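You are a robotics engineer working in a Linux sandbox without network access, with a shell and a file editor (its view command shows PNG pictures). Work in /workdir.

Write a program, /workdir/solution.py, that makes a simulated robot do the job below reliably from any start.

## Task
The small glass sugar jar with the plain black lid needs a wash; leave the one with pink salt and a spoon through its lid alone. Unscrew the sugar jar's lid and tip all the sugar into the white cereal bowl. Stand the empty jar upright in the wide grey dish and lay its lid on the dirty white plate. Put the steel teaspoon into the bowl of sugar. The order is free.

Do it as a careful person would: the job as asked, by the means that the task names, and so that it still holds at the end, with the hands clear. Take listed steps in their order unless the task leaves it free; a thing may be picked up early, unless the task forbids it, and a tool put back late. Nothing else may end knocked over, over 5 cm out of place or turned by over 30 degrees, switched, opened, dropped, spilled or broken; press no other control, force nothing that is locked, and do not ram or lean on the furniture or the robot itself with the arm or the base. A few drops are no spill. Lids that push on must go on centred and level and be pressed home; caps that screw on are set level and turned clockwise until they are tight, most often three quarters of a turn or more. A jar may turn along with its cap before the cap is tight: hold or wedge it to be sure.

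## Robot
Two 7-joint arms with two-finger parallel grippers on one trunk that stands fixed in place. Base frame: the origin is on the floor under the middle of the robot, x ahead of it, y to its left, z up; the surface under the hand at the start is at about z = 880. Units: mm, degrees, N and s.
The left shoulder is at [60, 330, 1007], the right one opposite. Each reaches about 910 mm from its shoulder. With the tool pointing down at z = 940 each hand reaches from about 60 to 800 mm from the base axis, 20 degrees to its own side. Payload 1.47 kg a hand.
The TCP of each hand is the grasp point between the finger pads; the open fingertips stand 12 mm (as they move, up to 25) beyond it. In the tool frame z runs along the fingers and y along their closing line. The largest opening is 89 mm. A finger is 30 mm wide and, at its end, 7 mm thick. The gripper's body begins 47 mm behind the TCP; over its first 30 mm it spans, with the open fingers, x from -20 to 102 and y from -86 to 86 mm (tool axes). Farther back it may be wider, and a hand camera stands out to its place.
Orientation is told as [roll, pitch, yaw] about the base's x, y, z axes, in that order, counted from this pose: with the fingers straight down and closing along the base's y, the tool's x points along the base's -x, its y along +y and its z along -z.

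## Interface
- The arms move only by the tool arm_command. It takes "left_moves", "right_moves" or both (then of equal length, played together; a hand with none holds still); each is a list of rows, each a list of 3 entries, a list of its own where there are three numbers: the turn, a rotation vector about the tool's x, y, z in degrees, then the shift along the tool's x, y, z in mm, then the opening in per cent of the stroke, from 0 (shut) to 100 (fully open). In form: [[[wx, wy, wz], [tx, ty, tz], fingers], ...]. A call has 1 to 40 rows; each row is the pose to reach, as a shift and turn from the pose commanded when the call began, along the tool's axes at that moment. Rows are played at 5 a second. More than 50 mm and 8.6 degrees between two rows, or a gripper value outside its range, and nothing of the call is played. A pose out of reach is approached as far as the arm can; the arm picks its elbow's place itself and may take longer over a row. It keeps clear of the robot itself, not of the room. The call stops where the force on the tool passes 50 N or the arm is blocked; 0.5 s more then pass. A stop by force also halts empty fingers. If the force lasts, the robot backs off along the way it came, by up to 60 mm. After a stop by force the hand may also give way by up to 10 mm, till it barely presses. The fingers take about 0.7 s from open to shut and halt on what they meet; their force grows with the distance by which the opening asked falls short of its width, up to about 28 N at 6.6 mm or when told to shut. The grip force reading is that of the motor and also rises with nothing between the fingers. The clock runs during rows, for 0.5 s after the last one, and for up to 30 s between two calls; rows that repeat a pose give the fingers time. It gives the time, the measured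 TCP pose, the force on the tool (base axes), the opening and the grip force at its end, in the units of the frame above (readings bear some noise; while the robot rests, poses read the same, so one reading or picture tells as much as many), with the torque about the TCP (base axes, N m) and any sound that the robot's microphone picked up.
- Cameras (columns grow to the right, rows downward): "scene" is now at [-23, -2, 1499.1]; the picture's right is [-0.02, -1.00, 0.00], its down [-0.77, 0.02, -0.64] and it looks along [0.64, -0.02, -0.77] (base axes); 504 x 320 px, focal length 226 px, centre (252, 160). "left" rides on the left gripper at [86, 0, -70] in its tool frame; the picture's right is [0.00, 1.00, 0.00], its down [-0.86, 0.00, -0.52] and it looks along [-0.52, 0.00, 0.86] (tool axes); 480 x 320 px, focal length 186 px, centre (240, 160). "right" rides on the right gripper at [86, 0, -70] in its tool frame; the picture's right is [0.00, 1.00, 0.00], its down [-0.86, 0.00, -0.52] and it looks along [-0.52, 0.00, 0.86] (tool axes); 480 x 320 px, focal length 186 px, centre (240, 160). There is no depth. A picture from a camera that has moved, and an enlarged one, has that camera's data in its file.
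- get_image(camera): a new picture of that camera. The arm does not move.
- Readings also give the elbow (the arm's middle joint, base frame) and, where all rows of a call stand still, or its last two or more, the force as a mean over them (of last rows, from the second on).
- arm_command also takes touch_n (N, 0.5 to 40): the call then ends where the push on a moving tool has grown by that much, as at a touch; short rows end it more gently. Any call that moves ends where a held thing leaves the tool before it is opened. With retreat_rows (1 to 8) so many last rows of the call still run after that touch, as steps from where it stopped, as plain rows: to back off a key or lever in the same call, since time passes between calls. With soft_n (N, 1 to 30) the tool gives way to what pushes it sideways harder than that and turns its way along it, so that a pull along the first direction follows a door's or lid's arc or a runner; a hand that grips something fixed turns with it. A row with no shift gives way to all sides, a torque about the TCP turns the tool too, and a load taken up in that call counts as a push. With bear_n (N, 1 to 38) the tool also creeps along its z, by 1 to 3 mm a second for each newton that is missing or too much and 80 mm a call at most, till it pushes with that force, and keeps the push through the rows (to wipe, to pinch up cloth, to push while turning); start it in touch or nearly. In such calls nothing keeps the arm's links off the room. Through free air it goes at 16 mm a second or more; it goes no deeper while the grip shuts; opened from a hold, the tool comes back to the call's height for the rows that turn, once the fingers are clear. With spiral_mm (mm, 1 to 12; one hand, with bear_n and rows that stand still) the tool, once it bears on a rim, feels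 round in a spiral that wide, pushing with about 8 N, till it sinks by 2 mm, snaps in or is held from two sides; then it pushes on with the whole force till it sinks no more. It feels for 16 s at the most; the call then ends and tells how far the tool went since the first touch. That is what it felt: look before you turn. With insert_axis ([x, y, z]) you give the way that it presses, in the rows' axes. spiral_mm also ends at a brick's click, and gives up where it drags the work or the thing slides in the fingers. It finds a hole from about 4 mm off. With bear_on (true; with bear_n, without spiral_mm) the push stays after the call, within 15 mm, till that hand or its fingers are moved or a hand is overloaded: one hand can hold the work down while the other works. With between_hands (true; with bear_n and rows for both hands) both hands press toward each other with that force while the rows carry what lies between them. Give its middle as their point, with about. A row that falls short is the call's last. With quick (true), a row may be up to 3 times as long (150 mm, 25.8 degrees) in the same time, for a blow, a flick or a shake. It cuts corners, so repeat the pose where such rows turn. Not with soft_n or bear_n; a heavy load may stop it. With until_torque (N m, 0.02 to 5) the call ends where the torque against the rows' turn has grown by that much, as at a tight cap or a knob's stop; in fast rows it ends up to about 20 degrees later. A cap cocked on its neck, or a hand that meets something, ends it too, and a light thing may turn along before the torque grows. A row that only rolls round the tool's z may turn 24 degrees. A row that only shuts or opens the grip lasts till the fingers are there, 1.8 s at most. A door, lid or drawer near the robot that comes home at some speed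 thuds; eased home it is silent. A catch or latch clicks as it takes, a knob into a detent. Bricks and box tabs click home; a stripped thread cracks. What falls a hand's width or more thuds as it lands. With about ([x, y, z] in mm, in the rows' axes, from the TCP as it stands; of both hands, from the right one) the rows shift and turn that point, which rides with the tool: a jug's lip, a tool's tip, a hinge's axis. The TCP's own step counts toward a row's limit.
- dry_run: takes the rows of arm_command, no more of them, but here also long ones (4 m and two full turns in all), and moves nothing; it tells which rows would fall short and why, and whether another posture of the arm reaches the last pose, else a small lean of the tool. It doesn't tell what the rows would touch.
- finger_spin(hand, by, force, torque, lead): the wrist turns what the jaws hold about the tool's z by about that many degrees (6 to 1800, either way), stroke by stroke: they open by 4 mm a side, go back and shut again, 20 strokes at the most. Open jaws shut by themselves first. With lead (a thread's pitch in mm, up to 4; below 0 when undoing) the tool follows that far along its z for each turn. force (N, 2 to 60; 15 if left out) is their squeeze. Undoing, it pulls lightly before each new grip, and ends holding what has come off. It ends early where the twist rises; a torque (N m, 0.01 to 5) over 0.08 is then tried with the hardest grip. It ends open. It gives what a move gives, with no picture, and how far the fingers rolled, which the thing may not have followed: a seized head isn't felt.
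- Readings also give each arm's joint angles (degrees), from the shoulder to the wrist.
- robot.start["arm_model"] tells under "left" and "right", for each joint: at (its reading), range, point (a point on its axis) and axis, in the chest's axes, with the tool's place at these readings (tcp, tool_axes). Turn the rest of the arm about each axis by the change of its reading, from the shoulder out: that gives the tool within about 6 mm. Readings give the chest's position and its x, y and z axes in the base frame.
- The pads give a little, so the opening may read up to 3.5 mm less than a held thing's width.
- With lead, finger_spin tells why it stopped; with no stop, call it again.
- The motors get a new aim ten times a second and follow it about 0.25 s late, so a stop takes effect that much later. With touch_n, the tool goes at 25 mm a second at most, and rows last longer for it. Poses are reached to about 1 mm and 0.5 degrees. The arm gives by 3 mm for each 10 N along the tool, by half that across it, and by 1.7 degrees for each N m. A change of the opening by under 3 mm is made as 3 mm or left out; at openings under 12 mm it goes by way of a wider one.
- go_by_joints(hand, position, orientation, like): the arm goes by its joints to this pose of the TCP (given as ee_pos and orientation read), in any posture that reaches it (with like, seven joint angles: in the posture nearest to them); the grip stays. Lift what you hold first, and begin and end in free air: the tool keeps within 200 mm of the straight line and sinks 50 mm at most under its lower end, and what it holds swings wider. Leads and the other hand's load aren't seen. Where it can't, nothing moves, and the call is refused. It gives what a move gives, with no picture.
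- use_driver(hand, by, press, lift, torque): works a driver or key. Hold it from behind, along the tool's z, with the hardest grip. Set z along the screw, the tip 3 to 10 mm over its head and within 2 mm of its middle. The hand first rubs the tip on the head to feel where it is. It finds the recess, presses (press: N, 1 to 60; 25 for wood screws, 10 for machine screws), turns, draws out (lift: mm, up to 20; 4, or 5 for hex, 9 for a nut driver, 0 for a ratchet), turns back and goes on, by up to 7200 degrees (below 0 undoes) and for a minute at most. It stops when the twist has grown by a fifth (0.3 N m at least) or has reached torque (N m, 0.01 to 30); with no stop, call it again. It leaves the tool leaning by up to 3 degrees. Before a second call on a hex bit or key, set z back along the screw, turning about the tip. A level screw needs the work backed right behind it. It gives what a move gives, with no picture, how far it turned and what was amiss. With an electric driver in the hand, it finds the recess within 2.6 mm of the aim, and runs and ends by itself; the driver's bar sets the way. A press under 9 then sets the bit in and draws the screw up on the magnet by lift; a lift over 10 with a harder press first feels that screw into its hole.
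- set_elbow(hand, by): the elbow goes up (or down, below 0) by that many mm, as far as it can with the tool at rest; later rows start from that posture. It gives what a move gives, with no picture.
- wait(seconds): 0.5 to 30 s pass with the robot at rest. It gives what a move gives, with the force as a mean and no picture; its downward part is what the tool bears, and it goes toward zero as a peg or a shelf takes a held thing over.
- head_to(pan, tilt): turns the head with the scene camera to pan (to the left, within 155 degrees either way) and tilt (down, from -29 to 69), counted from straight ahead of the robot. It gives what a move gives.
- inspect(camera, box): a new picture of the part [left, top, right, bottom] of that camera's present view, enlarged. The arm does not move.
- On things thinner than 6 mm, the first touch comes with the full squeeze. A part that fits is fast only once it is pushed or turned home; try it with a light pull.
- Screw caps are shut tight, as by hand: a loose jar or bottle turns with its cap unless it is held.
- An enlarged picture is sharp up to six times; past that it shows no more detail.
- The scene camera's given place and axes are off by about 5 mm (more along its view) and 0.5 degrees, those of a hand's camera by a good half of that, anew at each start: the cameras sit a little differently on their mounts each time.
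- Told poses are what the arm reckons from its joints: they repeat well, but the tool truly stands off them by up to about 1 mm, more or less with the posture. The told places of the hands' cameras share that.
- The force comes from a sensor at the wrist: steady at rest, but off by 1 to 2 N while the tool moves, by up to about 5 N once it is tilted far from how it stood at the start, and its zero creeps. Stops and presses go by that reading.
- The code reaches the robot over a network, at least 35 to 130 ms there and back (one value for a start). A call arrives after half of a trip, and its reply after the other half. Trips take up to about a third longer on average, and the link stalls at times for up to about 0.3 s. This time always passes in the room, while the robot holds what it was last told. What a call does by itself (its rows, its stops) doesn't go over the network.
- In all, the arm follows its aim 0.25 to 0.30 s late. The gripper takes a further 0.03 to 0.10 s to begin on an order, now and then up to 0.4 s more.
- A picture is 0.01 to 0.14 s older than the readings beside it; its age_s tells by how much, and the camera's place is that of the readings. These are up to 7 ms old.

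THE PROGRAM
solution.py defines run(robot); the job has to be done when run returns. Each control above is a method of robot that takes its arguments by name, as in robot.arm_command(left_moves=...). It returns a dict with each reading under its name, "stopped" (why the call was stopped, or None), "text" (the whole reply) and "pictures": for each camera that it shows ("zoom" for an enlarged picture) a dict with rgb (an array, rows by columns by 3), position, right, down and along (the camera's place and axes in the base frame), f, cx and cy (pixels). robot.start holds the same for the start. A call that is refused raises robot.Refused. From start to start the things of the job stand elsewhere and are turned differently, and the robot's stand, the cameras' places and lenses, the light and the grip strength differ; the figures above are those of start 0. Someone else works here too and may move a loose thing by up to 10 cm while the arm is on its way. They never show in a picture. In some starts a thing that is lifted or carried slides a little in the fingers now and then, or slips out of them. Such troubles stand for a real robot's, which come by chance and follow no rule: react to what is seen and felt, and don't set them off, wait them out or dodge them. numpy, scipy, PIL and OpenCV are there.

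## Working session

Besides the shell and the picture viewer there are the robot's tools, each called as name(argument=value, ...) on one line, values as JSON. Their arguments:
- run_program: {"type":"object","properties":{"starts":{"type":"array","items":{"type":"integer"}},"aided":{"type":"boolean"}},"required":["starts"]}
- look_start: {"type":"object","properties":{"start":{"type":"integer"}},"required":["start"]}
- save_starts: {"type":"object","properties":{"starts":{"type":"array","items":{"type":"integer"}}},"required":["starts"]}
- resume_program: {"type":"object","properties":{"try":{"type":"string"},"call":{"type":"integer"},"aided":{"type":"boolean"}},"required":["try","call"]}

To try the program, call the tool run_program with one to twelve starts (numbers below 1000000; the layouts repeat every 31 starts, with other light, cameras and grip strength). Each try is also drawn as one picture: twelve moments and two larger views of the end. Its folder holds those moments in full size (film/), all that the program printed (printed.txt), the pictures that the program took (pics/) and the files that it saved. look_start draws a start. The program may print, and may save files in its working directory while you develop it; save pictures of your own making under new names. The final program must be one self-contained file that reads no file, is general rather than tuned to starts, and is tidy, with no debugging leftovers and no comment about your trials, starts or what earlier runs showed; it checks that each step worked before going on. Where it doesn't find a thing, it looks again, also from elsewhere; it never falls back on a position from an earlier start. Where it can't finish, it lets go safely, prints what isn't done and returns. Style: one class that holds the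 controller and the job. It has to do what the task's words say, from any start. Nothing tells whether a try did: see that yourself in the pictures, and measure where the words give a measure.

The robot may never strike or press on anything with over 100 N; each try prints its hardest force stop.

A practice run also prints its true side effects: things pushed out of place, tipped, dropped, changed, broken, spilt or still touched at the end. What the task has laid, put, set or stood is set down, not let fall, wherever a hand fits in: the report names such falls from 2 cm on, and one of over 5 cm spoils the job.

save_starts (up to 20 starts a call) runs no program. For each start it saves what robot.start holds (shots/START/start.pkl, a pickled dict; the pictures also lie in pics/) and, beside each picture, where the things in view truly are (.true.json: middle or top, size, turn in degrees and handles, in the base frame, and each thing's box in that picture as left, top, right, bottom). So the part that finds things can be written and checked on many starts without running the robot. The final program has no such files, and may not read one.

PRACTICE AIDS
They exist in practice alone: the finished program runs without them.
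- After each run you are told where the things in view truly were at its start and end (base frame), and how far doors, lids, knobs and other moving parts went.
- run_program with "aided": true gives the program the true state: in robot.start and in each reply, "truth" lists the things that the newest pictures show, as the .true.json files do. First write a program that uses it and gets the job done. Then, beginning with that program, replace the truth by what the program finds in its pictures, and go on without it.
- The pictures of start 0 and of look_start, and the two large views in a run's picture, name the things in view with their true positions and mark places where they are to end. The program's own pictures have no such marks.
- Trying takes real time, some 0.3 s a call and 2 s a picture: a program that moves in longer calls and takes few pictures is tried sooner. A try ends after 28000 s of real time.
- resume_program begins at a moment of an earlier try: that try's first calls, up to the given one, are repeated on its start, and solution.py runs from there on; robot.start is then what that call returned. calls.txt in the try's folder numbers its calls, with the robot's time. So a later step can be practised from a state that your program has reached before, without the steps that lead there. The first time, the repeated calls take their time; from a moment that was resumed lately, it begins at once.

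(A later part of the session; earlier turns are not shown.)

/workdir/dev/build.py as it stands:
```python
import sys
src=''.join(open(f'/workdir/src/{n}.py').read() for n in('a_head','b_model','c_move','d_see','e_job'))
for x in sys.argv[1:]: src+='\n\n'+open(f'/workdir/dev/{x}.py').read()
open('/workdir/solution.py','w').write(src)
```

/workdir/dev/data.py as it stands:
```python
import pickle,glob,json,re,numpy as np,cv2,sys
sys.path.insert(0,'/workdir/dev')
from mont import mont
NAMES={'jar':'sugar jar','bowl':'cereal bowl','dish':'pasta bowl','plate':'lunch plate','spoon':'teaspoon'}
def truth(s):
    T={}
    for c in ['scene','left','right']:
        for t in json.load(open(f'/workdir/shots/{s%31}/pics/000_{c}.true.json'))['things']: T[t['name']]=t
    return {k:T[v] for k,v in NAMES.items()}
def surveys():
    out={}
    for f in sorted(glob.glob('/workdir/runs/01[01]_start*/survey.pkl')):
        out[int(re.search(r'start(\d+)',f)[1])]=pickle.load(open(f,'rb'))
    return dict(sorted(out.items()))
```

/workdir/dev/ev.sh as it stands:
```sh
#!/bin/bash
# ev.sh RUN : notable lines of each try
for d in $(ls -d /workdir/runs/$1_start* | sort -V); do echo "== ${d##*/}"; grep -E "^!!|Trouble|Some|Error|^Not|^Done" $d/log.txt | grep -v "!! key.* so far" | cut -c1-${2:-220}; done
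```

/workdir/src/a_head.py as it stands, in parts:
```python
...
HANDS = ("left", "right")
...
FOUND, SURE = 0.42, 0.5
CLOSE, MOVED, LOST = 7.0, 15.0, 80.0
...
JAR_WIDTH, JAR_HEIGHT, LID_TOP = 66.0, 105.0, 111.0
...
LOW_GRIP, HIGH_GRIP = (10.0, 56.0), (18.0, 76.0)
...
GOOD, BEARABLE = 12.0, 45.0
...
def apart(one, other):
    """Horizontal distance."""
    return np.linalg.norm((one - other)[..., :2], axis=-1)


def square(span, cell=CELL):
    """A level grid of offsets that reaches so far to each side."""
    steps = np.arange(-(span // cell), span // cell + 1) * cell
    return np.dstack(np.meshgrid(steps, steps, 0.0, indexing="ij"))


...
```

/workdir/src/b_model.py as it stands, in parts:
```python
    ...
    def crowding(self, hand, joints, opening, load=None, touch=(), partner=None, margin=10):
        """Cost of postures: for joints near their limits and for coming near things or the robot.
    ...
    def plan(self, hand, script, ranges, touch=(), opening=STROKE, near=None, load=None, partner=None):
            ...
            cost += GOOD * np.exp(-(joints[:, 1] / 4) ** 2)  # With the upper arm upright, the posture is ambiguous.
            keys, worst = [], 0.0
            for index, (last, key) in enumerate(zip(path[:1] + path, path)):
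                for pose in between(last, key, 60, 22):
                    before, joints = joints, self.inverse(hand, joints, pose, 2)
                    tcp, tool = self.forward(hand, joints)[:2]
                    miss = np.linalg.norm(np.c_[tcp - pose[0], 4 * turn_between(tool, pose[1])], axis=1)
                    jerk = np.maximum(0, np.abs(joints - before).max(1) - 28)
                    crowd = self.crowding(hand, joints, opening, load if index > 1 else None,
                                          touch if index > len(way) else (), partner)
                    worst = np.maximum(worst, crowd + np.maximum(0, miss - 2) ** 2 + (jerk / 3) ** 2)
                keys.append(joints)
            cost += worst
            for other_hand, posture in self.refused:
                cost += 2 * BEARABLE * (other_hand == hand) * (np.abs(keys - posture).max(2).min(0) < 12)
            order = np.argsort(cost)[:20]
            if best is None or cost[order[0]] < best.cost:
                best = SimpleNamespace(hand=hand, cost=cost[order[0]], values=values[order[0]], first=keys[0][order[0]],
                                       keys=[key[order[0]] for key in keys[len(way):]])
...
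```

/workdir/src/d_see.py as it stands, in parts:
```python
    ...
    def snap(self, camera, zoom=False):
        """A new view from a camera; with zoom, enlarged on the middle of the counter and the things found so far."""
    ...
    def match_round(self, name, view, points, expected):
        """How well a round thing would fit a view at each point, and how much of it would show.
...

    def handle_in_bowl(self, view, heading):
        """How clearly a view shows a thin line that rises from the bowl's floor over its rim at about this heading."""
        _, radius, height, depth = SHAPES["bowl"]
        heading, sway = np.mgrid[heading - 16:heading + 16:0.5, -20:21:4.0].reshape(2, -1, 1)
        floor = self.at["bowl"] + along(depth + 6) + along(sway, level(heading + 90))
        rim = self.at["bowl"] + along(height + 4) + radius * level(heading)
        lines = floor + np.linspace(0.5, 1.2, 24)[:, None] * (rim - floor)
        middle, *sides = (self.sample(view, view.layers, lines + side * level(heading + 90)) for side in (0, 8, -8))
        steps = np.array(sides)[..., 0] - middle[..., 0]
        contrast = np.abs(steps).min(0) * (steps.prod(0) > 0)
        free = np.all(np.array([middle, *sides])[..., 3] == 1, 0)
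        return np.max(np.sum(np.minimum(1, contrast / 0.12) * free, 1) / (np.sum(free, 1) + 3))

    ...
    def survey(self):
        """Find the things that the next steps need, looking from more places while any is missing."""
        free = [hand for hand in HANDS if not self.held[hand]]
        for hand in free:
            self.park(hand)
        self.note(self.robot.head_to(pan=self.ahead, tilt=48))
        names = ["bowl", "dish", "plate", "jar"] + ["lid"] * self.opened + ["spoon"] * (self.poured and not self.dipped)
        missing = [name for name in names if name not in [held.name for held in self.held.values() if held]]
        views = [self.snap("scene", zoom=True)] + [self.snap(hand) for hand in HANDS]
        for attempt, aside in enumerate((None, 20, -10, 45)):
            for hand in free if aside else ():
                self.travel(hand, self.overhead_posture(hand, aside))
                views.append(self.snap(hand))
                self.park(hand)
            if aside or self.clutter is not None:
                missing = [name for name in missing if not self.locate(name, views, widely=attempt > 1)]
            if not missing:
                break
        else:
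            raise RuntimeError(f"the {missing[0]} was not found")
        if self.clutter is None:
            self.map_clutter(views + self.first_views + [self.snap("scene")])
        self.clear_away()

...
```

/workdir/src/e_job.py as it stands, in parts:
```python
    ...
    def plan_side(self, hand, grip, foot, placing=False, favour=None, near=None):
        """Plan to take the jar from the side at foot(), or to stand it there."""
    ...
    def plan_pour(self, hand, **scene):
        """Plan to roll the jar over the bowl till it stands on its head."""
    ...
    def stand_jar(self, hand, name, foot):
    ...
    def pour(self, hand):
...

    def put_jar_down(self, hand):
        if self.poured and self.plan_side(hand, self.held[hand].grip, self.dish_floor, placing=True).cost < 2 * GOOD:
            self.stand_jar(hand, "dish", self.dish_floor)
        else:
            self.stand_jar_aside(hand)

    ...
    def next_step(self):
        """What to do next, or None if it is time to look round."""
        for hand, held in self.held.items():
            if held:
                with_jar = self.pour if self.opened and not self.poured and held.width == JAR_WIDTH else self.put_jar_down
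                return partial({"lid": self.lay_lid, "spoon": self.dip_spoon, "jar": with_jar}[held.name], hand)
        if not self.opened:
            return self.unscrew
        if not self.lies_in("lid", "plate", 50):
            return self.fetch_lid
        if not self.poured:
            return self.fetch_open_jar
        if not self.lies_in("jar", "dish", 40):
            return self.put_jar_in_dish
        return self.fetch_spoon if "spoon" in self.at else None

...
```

```bash
cd /workdir && python - <<'E'
def sub(f,a,b,n=1):
    s=open(f'src/{f}.py').read();assert s.count(a)>=1,(f,a);assert n==0 or s.count(a)==n,(f,a,s.count(a));open(f'src/{f}.py','w').write(s.replace(a,b))
sub('b_model','''                    crowd = self.crowding(hand, joints, opening, load if index > 1 else None,
                                          touch if index > len(way) else (), partner)
''','''                    rising, arrived = load and index < 2, index > len(way)
                    crowd = 0 if rising else self.crowding(hand, joints, opening, load, touch * arrived, partner)
''')
E
python dev/build.py log && cd /tmp && (timeout 570 python /workdir/dev/fake.py $(seq 0 2 30) > /tmp/fa.txt 2>&1 & timeout 570 python /workdir/dev/fake.py $(seq 1 2 29) > /tmp/fb.txt 2>&1; wait; sort -n /tmp/fa.txt /tmp/fb.txt | cut -c1-200)
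```

```text
0 cpu 31 t 174  jar/r:3 None/l:3 plate/l:1 jar/r:2 bowl/r:8 dish/r:3 spoon/r:4 bowl/r:1
1 cpu 39 t 194  jar/r:2 None/r:1 jar/r:1 None/l:3 plate/l:0 jar/r:1 bowl/r:9 dish/r:3 spoon/r:3 bowl/r:3
2 cpu 34 t 191  jar/l:2 None/l:1 jar/r:1 None/l:2 plate/l:0 jar/r:1 bowl/r:7 dish/r:1 spoon/r:3 bowl/r:1
3 cpu 33 t 181  jar/l:2 None/l:1 jar/r:6 None/l:4 plate/l:1 jar/r:1 bowl/r:6 dish/r:3 spoon/r:3 bowl/r:0
4 cpu 27 t 178  jar/l:6 None/r:6 plate/r:3 jar/r:4 bowl/r:7 dish/r:1 spoon/r:2 bowl/r:2
5 cpu 23 t 170  jar/r:1 None/l:2 plate/l:0 jar/r:1 bowl/r:6 dish/r:2 spoon/r:3 bowl/r:2
6 cpu 26 t 176  jar/r:2 None/l:6 plate/l:1 jar/l:2 bowl/l:6 dish/l:8 spoon/r:2 bowl/r:2
7 cpu 23 t 164  jar/r:1 None/l:2 plate/l:1 jar/r:1 bowl/r:6 dish/r:1 spoon/r:5 bowl/r:3
8 cpu 29 t 178  jar/r:2 None/r:1 jar/r:7 None/l:5 plate/l:1 jar/r:1 bowl/r:6 dish/r:1 spoon/r:3 bowl/r:0
9 cpu 28 t 182  jar/r:1 None/r:1 jar/r:1 None/l:3 plate/l:0 jar/r:1 bowl/r:6 dish/r:1 spoon/r:4 bowl/r:1
10 cpu 23 t 165  jar/r:1 None/l:2 plate/l:0 jar/r:1 bowl/r:6 dish/r:1 spoon/r:3 bowl/r:1
11 cpu 26 t 172  jar/r:3 None/l:3 plate/l:1 jar/r:2 bowl/r:7 dish/r:1 spoon/r:2 bowl/r:0
12 cpu 33 t 186  jar/r:2 None/r:1 jar/r:1 None/l:3 plate/l:0 jar/r:1 bowl/r:6 dish/r:3 spoon/r:2 bowl/r:2
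13 cpu 24 t 167  jar/r:1 None/l:3 plate/l:4 jar/r:1 bowl/r:7 dish/r:2 spoon/r:4 bowl/r:2
14 cpu 33 t 173  jar/r:1 None/l:3 plate/l:0 jar/r:1 bowl/r:6 dish/r:2 spoon/r:2 bowl/r:1
15 cpu 30 t 173  jar/r:1 None/l:3 plate/l:0 jar/r:1 bowl/r:6 dish/r:1 spoon/r:3 bowl/r:2
16 cpu 30 t 168  jar/r:6 None/l:4 plate/l:1 jar/r:2 bowl/r:6 dish/r:1 spoon/r:2 bowl/r:0
17 cpu 30 t 177  jar/r:1 None/l:3 plate/l:0 jar/r:1 bowl/r:7 dish/r:2 spoon/r:3 bowl/r:0
18 cpu 31 t 172  jar/r:1 None/l:3 plate/l:0 jar/r:1 bowl/r:6 dish/r:2 spoon/r:3 bowl/r:4
19 cpu 30 t 174  jar/r:1 None/l:3 plate/l:5 jar/r:1 bowl/r:7 dish/r:3 spoon/r:8 bowl/r:4
20 cpu 36 t 179  jar/l:2 None/l:1 jar/r:6 None/l:4 plate/l:1 jar/r:1 bowl/r:7 dish/r:1 spoon/l:4 bowl/l:2
21 cpu 31 t 176  jar/r:1 None/l:4 plate/l:5 jar/r:1 bowl/r:7 dish/r:1 spoon/r:3 bowl/r:2
22 cpu 26 t 169  jar/r:1 None/l:3 plate/l:0 jar/r:1 bowl/r:7 dish/r:1 spoon/r:3 bowl/r:2
23 cpu 29 t 167  jar/r:1 None/l:3 plate/l:3 jar/r:1 bowl/r:7 dish/r:2 spoon/r:4 bowl/r:3
24 cpu 34 t 182  jar/r:1 None/r:1 jar/r:1 None/l:2 plate/l:0 jar/r:1 bowl/r:6 dish/r:1 spoon/r:3 bowl/r:3
25 cpu 30 t 175  jar/r:3 None/l:10 plate/l:1 jar/r:2 bowl/r:8 dish/r:2 spoon/r:3 bowl/r:3
26 cpu 35 t 194  jar/l:2 None/l:2 jar/r:1 None/l:3 plate/l:0 jar/r:1 bowl/r:7 dish/r:4 spoon/r:3 bowl/r:3
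27 cpu 25 t 167  jar/r:4 None/l:3 plate/l:1 jar/l:1 bowl/l:6 dish/l:2 spoon/l:2 bowl/l:0
28 cpu 25 t 174  jar/r:1 None/l:3 plate/l:3 jar/r:1 bowl/r:9 dish/r:1 spoon/r:5 bowl/r:3
29 cpu 35 t 189  jar/r:2 None/r:1 jar/r:1 None/l:4 plate/l:0 jar/r:1 bowl/r:7 dish/r:2 spoon/r:4 bowl/r:4
30 cpu 29 t 183  jar/l:2 None/l:2 jar/r:8 None/l:5 plate/l:1 jar/r:1 bowl/r:12 dish/r:1 spoon/r:2 bowl/r:1
```

```bash
cd /workdir && python - <<'E'
def sub(f,a,b,n=1):
    s=open(f'src/{f}.py').read();assert s.count(a)>=1,(f,a);assert n==0 or s.count(a)==n,(f,a,s.count(a));open(f'src/{f}.py','w').write(s.replace(a,b))
sub('d_see','''        names = ["bowl", "dish", "plate", "jar"] + ["lid"] * self.opened + ["spoon"] * (self.poured and not self.dipped)
        missing = [name for name in names if name not in [held.name for held in self.held.values() if held]]
        views = [self.snap("scene", zoom=True)] + [self.snap(hand) for hand in HANDS]
''','''        views = [self.snap("scene", zoom=True)] + [self.snap(hand) for hand in HANDS]
        if self.doubt.get("lid") == LOST and self.lid_on_jar(views):
            del self.at["lid"], self.doubt["lid"]
            self.opened = False
        names = ["bowl", "dish", "plate", "jar"] + ["lid"] * self.opened + ["spoon"] * (self.poured and not self.dipped)
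        missing = [name for name in names if name not in [held.name for held in self.held.values() if held]]
''')
sub('d_see','''    def handle_in_bowl(self''','''    def lid_on_jar(self, views):
        """Whether the lid has fallen back onto the jar's mouth."""
        points = self.at["jar"] + square(90)
        fits = [self.match_round("jar", view, points, False)[0][0] for view in views]
        return np.mean([fit[apart(points, self.at["jar"]) < 25].max() for fit in fits]) > FOUND

    def handle_in_bowl(self''')
sub('e_job','''                with_jar = self.pour if self.opened and not self.poured and held.width == JAR_WIDTH else self.put_jar_down
                return partial({"lid": self.lay_lid, "spoon": self.dip_spoon, "jar": with_jar}[held.name], hand)
''','''                return partial({"lid": self.lay_lid, "spoon": self.dip_spoon, "jar": self.go_on_with_jar}[held.name], hand)
''')
sub('e_job','''    def put_jar_down(self, hand):
        if self.poured and self.plan_side(hand, self.held[hand].grip, self.dish_floor, placing=True).cost < 2 * GOOD:
            self.stand_jar(hand, "dish", self.dish_floor)
''','''    def go_on_with_jar(self, hand):
        """Pour from the held jar or stand it in the dish; where this hand or this grip won't do, put it aside."""
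        grip = self.held[hand].grip
        if self.poured and self.plan_side(hand, grip, self.dish_floor, placing=True).cost < 2 * GOOD:
            self.stand_jar(hand, "dish", self.dish_floor)
        elif self.opened and not self.poured and grip == HIGH_GRIP and self.plan_pour(hand).cost < BEARABLE:
            self.pour(hand)
''')
E
python dev/build.py log aid; echo ok
```

```text
ok
```

run_program(starts=[48,67,70,74,75,76,77,78,79,80,81,82], aided=true)

```text
start 48: the program ran to its end; ended at 252 s after 181 calls; force stops 0; side effects: none; picture: runs/019_start48/film.png
truly, at the start (base frame, mm): sugar jar middle [415.0, -138.0, 932.0], turned 96.0 degrees; cereal bowl middle [417.0, 156.0, 914.0], turned 105.0 degrees; pasta bowl middle [450.0, -580.0, 902.0], turned -11.0 degrees; sugar jar lid middle [415.0, -138.0, 981.0], turned 96.0 degrees; lunch plate middle [705.0, 250.0, 890.0], turned -90.0 degrees; teaspoon middle [718.0, -139.0, 887.0], turned 13.0 degrees
truly, at the end (base frame, mm): sugar jar middle [450.0, -582.0, 939.0], turned 45.0 degrees; cereal bowl middle [417.0, 156.0, 914.0], turned 105.0 degrees; pasta bowl middle [450.0, -580.0, 902.0], turned -11.0 degrees; sugar jar lid middle [711.0, 252.0, 896.0], turned -3.0 degrees; lunch plate middle [705.0, 250.0, 890.0], turned -90.0 degrees; teaspoon middle [395.0, 167.0, 927.0], turned -23.0 degrees; lid middle [630.0, 388.0, 996.0], turned -60.0 degrees
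truly, parts that move: cutlery drawer slides from 0 (shut) to 420 (open) mm: 0 at the start, 0 to 0 on the way, 0 at the end; tea drawer slides from 0 (shut) to 420 (open) mm: 0 at the start, 0 to 0 on the way, 0 at the end; toaster browning dial turns from 0 (shut) to 250 (open) degrees: 100 at the start, 100 to 100 on the way, 100 at the end; kettle switch turns from 0 (shut) to 14 (open) degrees: 0 at the start, 0 to 0 on the way, 0 at the end; kettle lid turns from 0 (shut) to 82 (open) degrees: -0 at the start, -0 to -0 on the way, -0 at the end; toaster lever slides from 0 (shut) to 76 (open) mm: -0 at the start, -0 to -0 on the way, -0 at the end; utensil drawer slides from 0 (shut) to 420 (open) mm: 0 at the start, 0 to 0 on the way, 0 at the end; spray bottle trigger turns from 0 (shut) to 20 (open) degrees: -0 at the start, -0 to -0 on the way, -0 at the end

start 67: the program ran to its end; ended at 352 s after 267 calls; force stops 0; side effects: none; picture: runs/019_start67/film.png
truly, at the start (base frame, mm): sugar jar middle [468.0, -6.0, 932.0], turned -95.0 degrees; cereal bowl middle [628.0, 11.0, 914.0], turned 7.0 degrees; pasta bowl middle [451.0, -431.0, 902.0], turned -11.0 degrees; sugar jar lid middle [468.0, -6.0, 981.0], turned -95.0 degrees; lunch plate middle [705.0, 250.0, 890.0], turned -90.0 degrees; teaspoon middle [700.0, -147.0, 887.0], turned 29.0 degrees
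truly, at the end (base frame, mm): sugar jar middle [448.0, -437.0, 939.0], turned -167.0 degrees; cereal bowl middle [628.0, 11.0, 914.0], turned 7.0 degrees; pasta bowl middle [451.0, -431.0, 902.0], turned -11.0 degrees; sugar jar lid middle [706.0, 250.0, 896.0], turned -84.0 degrees; lunch plate middle [705.0, 250.0, 890.0], turned -90.0 degrees; teaspoon middle [662.0, -175.0, 888.0], turned 70.0 degrees; lid middle [630.0, 388.0, 996.0], turned -60.0 degrees
truly, parts that move: cutlery drawer slides from 0 (shut) to 420 (open) mm: 0 at the start, 0 to 0 on the way, 0 at the end; tea drawer slides from 0 (shut) to 420 (open) mm: 0 at the start, 0 to 0 on the way, 0 at the end; kettle switch turns from 0 (shut) to 14 (open) degrees: 0 at the start, 0 to 0 on the way, 0 at the end; toaster browning dial turns from 0 (shut) to 250 (open) degrees: 100 at the start, 100 to 100 on the way, 100 at the end; kettle lid turns from 0 (shut) to 82 (open) degrees: -0 at the start, -0 to -0 on the way, -0 at the end; toaster lever slides from 0 (shut) to 76 (open) mm: -0 at the start, -0 to -0 on the way, -0 at the end; utensil drawer slides from 0 (shut) to 420 (open) mm: 0 at the start, 0 to 0 on the way, 0 at the end; spray bottle trigger turns from 0 (shut) to 20 (open) degrees: -0 at the start, -0 to -0 on the way, -0 at the end

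start 70: the program ran to its end; ended at 260 s after 199 calls; force stops 0; side effects: none; picture: runs/019_start70/film.png
truly, at the start (base frame, mm): sugar jar middle [620.0, -96.0, 932.0], turned 9.0 degrees; cereal bowl middle [459.0, 116.0, 914.0], turned -106.0 degrees; pasta bowl middle [464.0, -447.0, 902.0], turned 88.0 degrees; sugar jar lid middle [620.0, -96.0, 981.0], turned 9.0 degrees; lunch plate middle [722.0, 260.0, 890.0], turned 98.0 degrees; teaspoon middle [680.0, -172.0, 887.0], turned 2.0 degrees
truly, at the end (base frame, mm): sugar jar middle [466.0, -438.0, 939.0], turned 26.0 degrees; cereal bowl middle [459.0, 116.0, 914.0], turned -106.0 degrees; pasta bowl middle [464.0, -447.0, 902.0], turned 89.0 degrees; sugar jar lid middle [718.0, 260.0, 896.0], turned -75.0 degrees; lunch plate middle [722.0, 260.0, 890.0], turned 98.0 degrees; teaspoon middle [449.0, 146.0, 928.0], turned -83.0 degrees; lid middle [630.0, 438.0, 996.0], turned -60.0 degrees
truly, parts that move: spray bottle trigger turns from 0 (shut) to 20 (open) degrees: -0 at the start, -0 to -0 on the way, -0 at the end; tea drawer slides from 0 (shut) to 420 (open) mm: 0 at the start, 0 to 0 on the way, 0 at the end; kettle switch turns from 0 (shut) to 14 (open) degrees: 0 at the start, 0 to 0 on the way, 0 at the end; cutlery drawer slides from 0 (shut) to 420 (open) mm: 0 at the start, 0 to 0 on the way, 0 at the end; kettle lid turns from 0 (shut) to 82 (open) degrees: -0 at the start, -0 to -0 on the way, -0 at the end; toaster browning dial turns from 0 (shut) to 250 (open) degrees: 100 at the start, 100 to 100 on the way, 100 at the end; utensil drawer slides from 0 (shut) to 420 (open) mm: 0 at the start, 0 to 0 on the way, 0 at the end

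start 74: the program ran to its end; ended at 293 s after 215 calls; force stops 0; side effects: none; picture: runs/019_start74/film.png
truly, at the start (base frame, mm): sugar jar middle [562.0, -144.0, 932.0], turned 143.0 degrees; cereal bowl middle [520.0, 16.0, 914.0], turned 161.0 degrees; pasta bowl middle [470.0, -370.0, 902.0], turned -90.0 degrees; sugar jar lid middle [562.0, -144.0, 981.0], turned 143.0 degrees; lunch plate middle [705.0, 250.0, 890.0], turned -90.0 degrees; teaspoon middle [680.0, -163.0, 887.0], turned -130.0 degrees; lid middle [630.0, 388.0, 996.0], turned -60.0 degrees
truly, at the end (base frame, mm): sugar jar middle [471.0, -371.0, 939.0], turned 114.0 degrees; cereal bowl middle [520.0, 16.0, 914.0], turned 161.0 degrees; pasta bowl middle [470.0, -370.0, 902.0], turned -90.0 degrees; sugar jar lid middle [703.0, 246.0, 896.0], turned 170.0 degrees; lunch plate middle [705.0, 250.0, 890.0], turned -90.0 degrees; teaspoon middle [506.0, 41.0, 927.0], turned -56.0 degrees; lid middle [630.0, 388.0, 996.0], turned -60.0 degrees
truly, parts that move: cutlery drawer slides from 0 (shut) to 420 (open) mm: 0 at the start, 0 to 0 on the way, 0 at the end; tea drawer slides from 0 (shut) to 420 (open) mm: 0 at the start, 0 to 0 on the way, 0 at the end; spray bottle trigger turns from 0 (shut) to 20 (open) degrees: -0 at the start, -0 to -0 on the way, -0 at the end; kettle switch turns from 0 (shut) to 14 (open) degrees: 0 at the start, 0 to 0 on the way, 0 at the end; toaster browning dial turns from 0 (shut) to 250 (open) degrees: 100 at the start, 100 to 100 on the way, 100 at the end; kettle lid turns from 0 (shut) to 82 (open) degrees: -0 at the start, -0 to -0 on the way, -0 at the end; toaster lever slides from 0 (shut) to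 76 (open) mm: -0 at the start, -0 to -0 on the way, -0 at the end; utensil drawer slides from 0 (shut) to 420 (open) mm: 0 at the start, 0 to 0 on the way, 0 at the end

start 75: the program ran to its end; ended at 256 s after 179 calls; force stops 0; side effects: none; picture: runs/019_start75/film.png
truly, at the start (base frame, mm): sugar jar middle [439.0, -113.0, 932.0], turned -142.0 degrees; cereal bowl middle [713.0, -53.0, 914.0], turned 44.0 degrees; pasta bowl middle [495.0, -548.0, 902.0], turned 12.0 degrees; sugar jar lid middle [439.0, -113.0, 981.0], turned -142.0 degrees; lunch plate middle [755.0, 200.0, 890.0], turned -90.0 degrees; teaspoon middle [758.0, -219.0, 887.0], turned 179.0 degrees
truly, at the end (base frame, mm): sugar jar middle [499.0, -551.0, 939.0], turned 172.0 degrees; cereal bowl middle [713.0, -53.0, 914.0], turned 44.0 degrees; pasta bowl middle [495.0, -548.0, 902.0], turned 12.0 degrees; sugar jar lid middle [754.0, 205.0, 896.0], turned 99.0 degrees; lunch plate middle [755.0, 200.0, 890.0], turned -90.0 degrees; teaspoon middle [718.0, -25.0, 927.0], turned -97.0 degrees
truly, parts that move: cutlery drawer slides from 0 (shut) to 420 (open) mm: 0 at the start, 0 to 0 on the way, 0 at the end; tea drawer slides from 0 (shut) to 420 (open) mm: 0 at the start, 0 to 0 on the way, 0 at the end; kettle switch turns from 0 (shut) to 14 (open) degrees: 0 at the start, 0 to 0 on the way, 0 at the end; toaster browning dial turns from 0 (shut) to 250 (open) degrees: 100 at the start, 100 to 100 on the way, 100 at the end; kettle lid turns from 0 (shut) to 82 (open) degrees: -0 at the start, -0 to -0 on the way, -0 at the end; toaster lever slides from 0 (shut) to 76 (open) mm: -0 at the start, -0 to -0 on the way, -0 at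 the end; utensil drawer slides from 0 (shut) to 420 (open) mm: 0 at the start, 0 to 0 on the way, 0 at the end; spray bottle trigger turns from 0 (shut) to 20 (open) degrees: -0 at the start, -0 to -0 on the way, -0 at the end

start 76: the program ran to its end; ended at 253 s after 178 calls; force stops 0; side effects: none; picture: runs/019_start76/film.png
truly, at the start (base frame, mm): sugar jar middle [388.0, -167.0, 932.0], turned -59.0 degrees; cereal bowl middle [385.0, 221.0, 914.0], turned -131.0 degrees; pasta bowl middle [358.0, -464.0, 902.0], turned -85.0 degrees; sugar jar lid middle [388.0, -167.0, 981.0], turned -59.0 degrees; lunch plate middle [605.0, 250.0, 890.0], turned -90.0 degrees; teaspoon middle [531.0, -22.0, 887.0], turned -105.0 degrees; lid middle [530.0, 388.0, 996.0], turned -60.0 degrees; juice box middle [530.0, 388.0, 939.0], turned -60.0 degrees; sponge middle [550.0, -355.0, 896.0]; plastic beaker middle [645.0, -454.0, 977.0], turned -90.0 degrees; plastic beaker middle [645.0, -454.0, 943.0], turned -90.0 degrees
truly, at the end (base frame, mm): sugar jar middle [351.0, -470.0, 939.0], turned -122.0 degrees; cereal bowl middle [385.0, 221.0, 914.0], turned -131.0 degrees; pasta bowl middle [358.0, -464.0, 902.0], turned -85.0 degrees; sugar jar lid middle [605.0, 253.0, 896.0], turned -117.0 degrees; lunch plate middle [605.0, 250.0, 890.0], turned -90.0 degrees; teaspoon middle [399.0, 242.0, 926.0], turned -126.0 degrees; lid middle [530.0, 388.0, 996.0], turned -60.0 degrees; steel pot clip middle [705.0, -637.0, 1259.0], turned -90.0 degrees; frother plunger middle [705.0, -664.0, 1232.0], turned -90.0 degrees; juice box middle [530.0, 388.0, 939.0], turned -60.0 degrees; cutlery caddy middle [717.0, -668.0, 1212.0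], turned -90.0 degrees
truly, parts that move: toaster browning dial turns from 0 (shut) to 250 (open) degrees: 100 at the start, 100 to 100 on the way, 100 at the end; toaster lever slides from 0 (shut) to 76 (open) mm: -0 at the start, -0 to -0 on the way, -0 at the end; kettle lid turns from 0 (shut) to 82 (open) degrees: -0 at the start, -0 to -0 on the way, -0 at the end; cutlery drawer slides from 0 (shut) to 420 (open) mm: 0 at the start, 0 to 0 on the way, 0 at the end; tea drawer slides from 0 (shut) to 420 (open) mm: 0 at the start, 0 to 0 on the way, 0 at the end; kettle switch turns from 0 (shut) to 14 (open) degrees: 0 at the start, 0 to 0 on the way, 0 at the end; toaster cancel button slides from 0 (shut) to 2 (open) mm: -0 at the start, -0 to -0 on the way, -0 at the end; utensil drawer slides from 0 (shut) to 420 (open) mm: 0 at the start, 0 to 0 on the way, 0 at the end

start 77: the program ran to its end; ended at 253 s after 183 calls; force stops 0; side effects: none; picture: runs/019_start77/film.png
truly, at the start (base frame, mm): sugar jar middle [421.0, -80.0, 932.0], turned 146.0 degrees; cereal bowl middle [687.0, -86.0, 914.0], turned 69.0 degrees; pasta bowl middle [457.0, -436.0, 902.0], turned 6.0 degrees; sugar jar lid middle [421.0, -80.0, 981.0], turned 146.0 degrees; lunch plate middle [604.0, 153.0, 890.0], turned -92.0 degrees; teaspoon middle [639.0, -233.0, 887.0], turned 167.0 degrees
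truly, at the end (base frame, mm): sugar jar middle [460.0, -429.0, 939.0], turned 92.0 degrees; cereal bowl middle [687.0, -86.0, 914.0], turned 69.0 degrees; pasta bowl middle [457.0, -436.0, 902.0], turned 6.0 degrees; sugar jar lid middle [604.0, 154.0, 896.0], turned 121.0 degrees; lunch plate middle [604.0, 153.0, 890.0], turned -92.0 degrees; teaspoon middle [705.0, -106.0, 928.0], turned 132.0 degrees; lid middle [630.0, 338.0, 996.0], turned -60.0 degrees
truly, parts that move: cutlery drawer slides from 0 (shut) to 420 (open) mm: 0 at the start, 0 to 0 on the way, 0 at the end; tea drawer slides from 0 (shut) to 420 (open) mm: 0 at the start, 0 to 0 on the way, 0 at the end; kettle switch turns from 0 (shut) to 14 (open) degrees: 0 at the start, 0 to 0 on the way, 0 at the end; toaster browning dial turns from 0 (shut) to 250 (open) degrees: 100 at the start, 100 to 100 on the way, 100 at the end; kettle lid turns from 0 (shut) to 82 (open) degrees: -0 at the start, -0 to -0 on the way, -0 at the end; toaster lever slides from 0 (shut) to 76 (open) mm: -0 at the start, -0 to -0 on the way, -0 at the end; spray bottle trigger turns from 0 (shut) to 20 (open) degrees: -0 at the start, -0 to -0 on the way, -0 at the end; utensil drawer slides from 0 (shut) to 420 (open) mm: 0 at the start, 0 to 0 on the way, 0 at the end

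start 78: the program ran to its end; ended at 241 s after 169 calls; force stops 0; side effects: none; picture: runs/019_start78/film.png
truly, at the start (base frame, mm): sugar jar middle [549.0, 61.0, 932.0], turned 168.0 degrees; cereal bowl middle [320.0, 257.0, 914.0], turned 39.0 degrees; pasta bowl middle [354.0, -453.0, 902.0], turned -94.0 degrees; sugar jar lid middle [549.0, 61.0, 981.0], turned 168.0 degrees; lunch plate middle [605.0, 300.0, 890.0], turned -90.0 degrees; teaspoon middle [622.0, -61.0, 887.0], turned -76.0 degrees; sponge middle [550.0, -305.0, 896.0]; plastic beaker middle [645.0, -404.0, 977.0], turned -90.0 degrees; plastic beaker middle [645.0, -404.0, 943.0], turned -90.0 degrees
truly, at the end (base frame, mm): sugar jar middle [356.0, -447.0, 939.0], turned 166.0 degrees; cereal bowl middle [320.0, 257.0, 914.0], turned 39.0 degrees; pasta bowl middle [354.0, -453.0, 902.0], turned -94.0 degrees; sugar jar lid middle [606.0, 300.0, 896.0], turned 8.0 degrees; lunch plate middle [605.0, 300.0, 890.0], turned -90.0 degrees; teaspoon middle [335.0, 278.0, 926.0], turned -134.0 degrees; lid middle [530.0, 438.0, 996.0], turned -60.0 degrees; steel pot clip middle [705.0, -587.0, 1259.0], turned -90.0 degrees; frother plunger middle [705.0, -614.0, 1232.0], turned -90.0 degrees; cutlery caddy middle [717.0, -618.0, 1212.0], turned -90.0 degrees; juice box middle [530.0, 438.0, 939.0], turned -60.0 degrees
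truly, parts that move: toaster browning dial turns from 0 (shut) to 250 (open) degrees: 100 at the start, 100 to 100 on the way, 100 at the end; kettle lid turns from 0 (shut) to 82 (open) degrees: -0 at the start, -0 to -0 on the way, -0 at the end; spray bottle trigger turns from 0 (shut) to 20 (open) degrees: -0 at the start, -0 to -0 on the way, -0 at the end; kettle switch turns from 0 (shut) to 14 (open) degrees: 0 at the start, 0 to 0 on the way, 0 at the end; tea drawer slides from 0 (shut) to 420 (open) mm: 0 at the start, 0 to 0 on the way, 0 at the end; toaster lever slides from 0 (shut) to 76 (open) mm: -0 at the start, -0 to -0 on the way, -0 at the end; cutlery drawer slides from 0 (shut) to 420 (open) mm: 0 at the start, 0 to 0 on the way, 0 at the end; utensil drawer slides from 0 (shut) to 420 (open) mm: 0 at the start, 0 to 0 on the way, 0 at the end

start 79: the program ran to its end; ended at 261 s after 184 calls; force stops 0; side effects: none; picture: runs/019_start79/film.png
truly, at the start (base frame, mm): sugar jar middle [415.0, -138.0, 932.0], turned 96.0 degrees; cereal bowl middle [417.0, 156.0, 914.0], turned 105.0 degrees; pasta bowl middle [450.0, -580.0, 902.0], turned -11.0 degrees; sugar jar lid middle [415.0, -138.0, 981.0], turned 96.0 degrees; lunch plate middle [705.0, 250.0, 890.0], turned -90.0 degrees; teaspoon middle [718.0, -139.0, 887.0], turned 13.0 degrees
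truly, at the end (base frame, mm): sugar jar middle [454.0, -585.0, 939.0], turned 63.0 degrees; cereal bowl middle [417.0, 156.0, 914.0], turned 104.0 degrees; pasta bowl middle [450.0, -580.0, 902.0], turned -11.0 degrees; sugar jar lid middle [700.0, 250.0, 896.0], turned 38.0 degrees; lunch plate middle [705.0, 250.0, 890.0], turned -90.0 degrees; teaspoon middle [413.0, 181.0, 927.0], turned -84.0 degrees; lid middle [630.0, 388.0, 996.0], turned -60.0 degrees
truly, parts that move: cutlery drawer slides from 0 (shut) to 420 (open) mm: 0 at the start, 0 to 0 on the way, 0 at the end; tea drawer slides from 0 (shut) to 420 (open) mm: 0 at the start, 0 to 0 on the way, 0 at the end; toaster browning dial turns from 0 (shut) to 250 (open) degrees: 100 at the start, 100 to 100 on the way, 100 at the end; kettle switch turns from 0 (shut) to 14 (open) degrees: 0 at the start, 0 to 0 on the way, 0 at the end; kettle lid turns from 0 (shut) to 82 (open) degrees: -0 at the start, -0 to -0 on the way, -0 at the end; utensil drawer slides from 0 (shut) to 420 (open) mm: 0 at the start, 0 to 0 on the way, 0 at the end; spray bottle trigger turns from 0 (shut) to 20 (open) degrees: -0 at the start, -0 to -0 on the way, -0 at the end

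start 80: the program ran to its end; ended at 252 s after 179 calls; force stops 0; side effects: none; picture: runs/019_start80/film.png
truly, at the start (base frame, mm): sugar jar middle [345.0, -175.0, 932.0], turned 97.0 degrees; cereal bowl middle [591.0, 53.0, 914.0], turned 97.0 degrees; pasta bowl middle [408.0, -529.0, 902.0], turned -95.0 degrees; sugar jar lid middle [345.0, -175.0, 981.0], turned 97.0 degrees; lunch plate middle [655.0, 250.0, 890.0], turned -90.0 degrees; teaspoon middle [570.0, -152.0, 887.0], turned 120.0 degrees
truly, at the end (base frame, mm): sugar jar middle [406.0, -526.0, 939.0], turned 44.0 degrees; cereal bowl middle [591.0, 53.0, 914.0], turned 97.0 degrees; pasta bowl middle [408.0, -529.0, 902.0], turned -95.0 degrees; sugar jar lid middle [654.0, 248.0, 896.0], turned 66.0 degrees; lunch plate middle [655.0, 250.0, 890.0], turned -90.0 degrees; teaspoon middle [617.0, 51.0, 927.0], turned 179.0 degrees; lid middle [580.0, 388.0, 996.0], turned -60.0 degrees
truly, parts that move: cutlery drawer slides from 0 (shut) to 420 (open) mm: 0 at the start, 0 to 0 on the way, 0 at the end; tea drawer slides from 0 (shut) to 420 (open) mm: 0 at the start, 0 to 0 on the way, 0 at the end; toaster browning dial turns from 0 (shut) to 250 (open) degrees: 100 at the start, 100 to 100 on the way, 100 at the end; toaster lever slides from 0 (shut) to 76 (open) mm: -0 at the start, -0 to -0 on the way, -0 at the end; kettle switch turns from 0 (shut) to 14 (open) degrees: 0 at the start, 0 to 0 on the way, 0 at the end; kettle lid turns from 0 (shut) to 82 (open) degrees: -0 at the start, -0 to -0 on the way, -0 at the end; utensil drawer slides from 0 (shut) to 420 (open) mm: 0 at the start, 0 to 0 on the way, 0 at the end

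start 81: the program ran to its end; ended at 279 s after 212 calls; force stops 0; side effects: none; picture: runs/019_start81/film.png
truly, at the start (base frame, mm): sugar jar middle [449.0, -82.0, 932.0], turned 164.0 degrees; cereal bowl middle [598.0, -105.0, 914.0], turned -175.0 degrees; pasta bowl middle [505.0, -658.0, 902.0], turned -151.0 degrees; sugar jar lid middle [449.0, -82.0, 981.0], turned 164.0 degrees; lunch plate middle [747.0, 172.0, 890.0], turned 173.0 degrees; teaspoon middle [783.0, -65.0, 887.0], turned -22.0 degrees
truly, at the end (base frame, mm): sugar jar middle [504.0, -652.0, 939.0], turned 63.0 degrees; cereal bowl middle [598.0, -105.0, 914.0], turned -175.0 degrees; pasta bowl middle [505.0, -658.0, 902.0], turned -151.0 degrees; sugar jar lid middle [740.0, 174.0, 896.0], turned 31.0 degrees; lunch plate middle [747.0, 172.0, 890.0], turned 173.0 degrees; teaspoon middle [603.0, -133.0, 928.0], turned 103.0 degrees
truly, parts that move: cutlery drawer slides from 0 (shut) to 420 (open) mm: 0 at the start, 0 to 0 on the way, 0 at the end; tea drawer slides from 0 (shut) to 420 (open) mm: 0 at the start, 0 to 0 on the way, 0 at the end; toaster browning dial turns from 0 (shut) to 250 (open) degrees: 100 at the start, 100 to 100 on the way, 100 at the end; kettle switch turns from 0 (shut) to 14 (open) degrees: 0 at the start, 0 to 0 on the way, 0 at the end; kettle lid turns from 0 (shut) to 82 (open) degrees: -0 at the start, -0 to -0 on the way, -0 at the end; toaster lever slides from 0 (shut) to 76 (open) mm: -0 at the start, -0 to -0 on the way, -0 at the end; utensil drawer slides from 0 (shut) to 420 (open) mm: 0 at the start, 0 to 0 on the way, 0 at the end; spray bottle trigger turns from 0 (shut) to 20 (open)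 degrees: -0 at the start, -0 to -0 on the way, -0 at the end

start 82: the program ran to its end; ended at 250 s after 194 calls; force stops 0; side effects: none; picture: runs/019_start82/film.png
truly, at the start (base frame, mm): sugar jar middle [287.0, -113.0, 932.0], turned 101.0 degrees; cereal bowl middle [347.0, 71.0, 914.0], turned 146.0 degrees; pasta bowl middle [340.0, -383.0, 902.0], turned 1.0 degrees; sugar jar lid middle [287.0, -113.0, 981.0], turned 101.0 degrees; lunch plate middle [605.0, 300.0, 890.0], turned -90.0 degrees; teaspoon middle [557.0, -125.0, 887.0], turned 149.0 degrees; lid middle [530.0, 438.0, 996.0], turned -60.0 degrees; juice box middle [530.0, 438.0, 939.0], turned -60.0 degrees
truly, at the end (base frame, mm): sugar jar middle [338.0, -382.0, 939.0], turned -163.0 degrees; cereal bowl middle [347.0, 71.0, 914.0], turned 146.0 degrees; pasta bowl middle [340.0, -383.0, 902.0], turned 1.0 degrees; sugar jar lid middle [607.0, 304.0, 896.0], turned 84.0 degrees; lunch plate middle [605.0, 300.0, 890.0], turned -90.0 degrees; teaspoon middle [353.0, 44.0, 928.0], turned 105.0 degrees; lid middle [530.0, 438.0, 996.0], turned -60.0 degrees; steel pot clip middle [705.0, -588.0, 1259.0], turned -90.0 degrees; frother plunger middle [705.0, -614.0, 1232.0], turned -90.0 degrees; cutlery caddy middle [717.0, -618.0, 1212.0], turned -90.0 degrees; juice box middle [530.0, 438.0, 939.0], turned -60.0 degrees
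truly, parts that move: toaster browning dial turns from 0 (shut) to 250 (open) degrees: 100 at the start, 100 to 100 on the way, 100 at the end; kettle lid turns from 0 (shut) to 82 (open) degrees: -0 at the start, -0 to -0 on the way, -0 at the end; kettle switch turns from 0 (shut) to 14 (open) degrees: 0 at the start, 0 to 0 on the way, 0 at the end; tea drawer slides from 0 (shut) to 420 (open) mm: 0 at the start, 0 to 0 on the way, 0 at the end; cutlery drawer slides from 0 (shut) to 420 (open) mm: 0 at the start, 0 to 0 on the way, 0 at the end; spray bottle trigger turns from 0 (shut) to 20 (open) degrees: -0 at the start, -0 to -0 on the way, -0 at the end; toaster lever slides from 0 (shut) to 76 (open) mm: -0 at the start, -0 to -0 on the way, -0 at the end; utensil drawer slides from 0 (shut) to 420 (open) mm: 0 at the start, 0 to 0 on the way, 0 at the end
```

```bash
cd /workdir && bash dev/ev.sh 019 2>&1 | head -150
```

```text
== 019_start48
!! handle 0.77 controls ['0.11', '0.25'] pic 50
Done 251.2
== 019_start67
!! stopped 224.3 stopped in row 6 (right hand): the held thing left the tool; the commanded pose is now the measured one
Trouble: the spoon slipped out of the right hand.
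!! stopped 259.0 stopped in row 1 (right hand): the held thing left the tool; the commanded pose is now the measured one
Trouble: the right hand missed the spoon.
!! MOVED spoon [647.0, -168.0, 885.0] [661.0, -176.0, 885.0] 173 t 260.0 hand dist before [788, 26] after [788, 26] ['run', 'back_off', 'release', 'g', 'fingers']
!! poor spoon err [1.6, -2.5] 0.8 score 0.32 shown 2.99 43 fetch_spoon/approach
Trouble: the spoon is no longer where it was.
!! poor spoon err [2.5, -0.0] 1.0 score 0.35 shown 3.00 50 fetch_spoon/approach
Trouble: the spoon is no longer where it was.
!! poor spoon err [2.6, 0.8] 1.3 score 0.35 shown 2.99 57 fetch_spoon/approach
Trouble: the spoon is no longer where it was.
!! poor spoon err [3.0, 1.4] 1.2 score 0.41 shown 2.99 64 fetch_spoon/approach
Trouble: the spoon is no longer where it was.
Not done: the spoon is not in the bowl.
Done 351.5
== 019_start70
!! handle 0.84 controls ['0.25', '0.22'] pic 57
Done 259.3
== 019_start74
!! MOVED spoon [689.0, -155.0, 887.0] [714.0, -134.0, 887.0] 0 t 240.3 hand dist before [789, 74] after [789, 74] ['run', 'run', 'fetch_spoon', 'close_in', 'has_moved']
!! poor spoon err [-7.4, -0.2] -2.4 score 0.47 shown 0.84 31 fetch_spoon/close_in
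Trouble: the spoon was moved.
!! MOVED spoon [714.0, -134.0, 887.0] [736.0, -116.0, 887.0] 0 t 241.9 hand dist before [785, 82] after [785, 82] ['run', 'back_off', 'release', 'g', 'fingers']
!! handle 0.72 controls ['0.12', '0.17'] pic 65
Done 292.3
== 019_start75
!! handle 0.89 controls ['0.17', '0.22'] pic 50
Done 255.5
== 019_start76
!! poor dish err [-2.5, 24.7] 0 score 0.76 shown 1.25 17 stand_jar/approach
!! handle 0.82 controls ['0.14', '0.14'] pic 50
Done 252.9
== 019_start77
!! poor bowl err [-8.6, 21.5] 0 score 0.75 shown 0.72 15 pour/approach
!! poor spoon err [13.1, -4.6] 1.0 score 0.52 shown 0.66 27 fetch_spoon/close_in
!! handle 0.79 controls ['0.13', '0.16'] pic 50
Done 252.8
== 019_start78
!! handle 0.80 controls ['0.17', '0.12'] pic 50
Done 240.6
== 019_start79
Trouble: the right hand fell short: out of reach.
!! handle 0.86 controls ['0.16', '0.21'] pic 50
Done 260.7
== 019_start80
!! handle 0.81 controls ['0.18', '0.13'] pic 50
Done 251.2
== 019_start81
!! stopped 137.3 stopped in row 5 (right hand): the held thing left the tool; the commanded pose is now the measured one
Trouble: the jar slipped out of the right hand.
!! handle 0.89 controls ['0.10', '0.07'] pic 60
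Done 278.6
== 019_start82
!! handle 0.69 controls ['0.13', '0.06'] pic 57
Done 249.4
```

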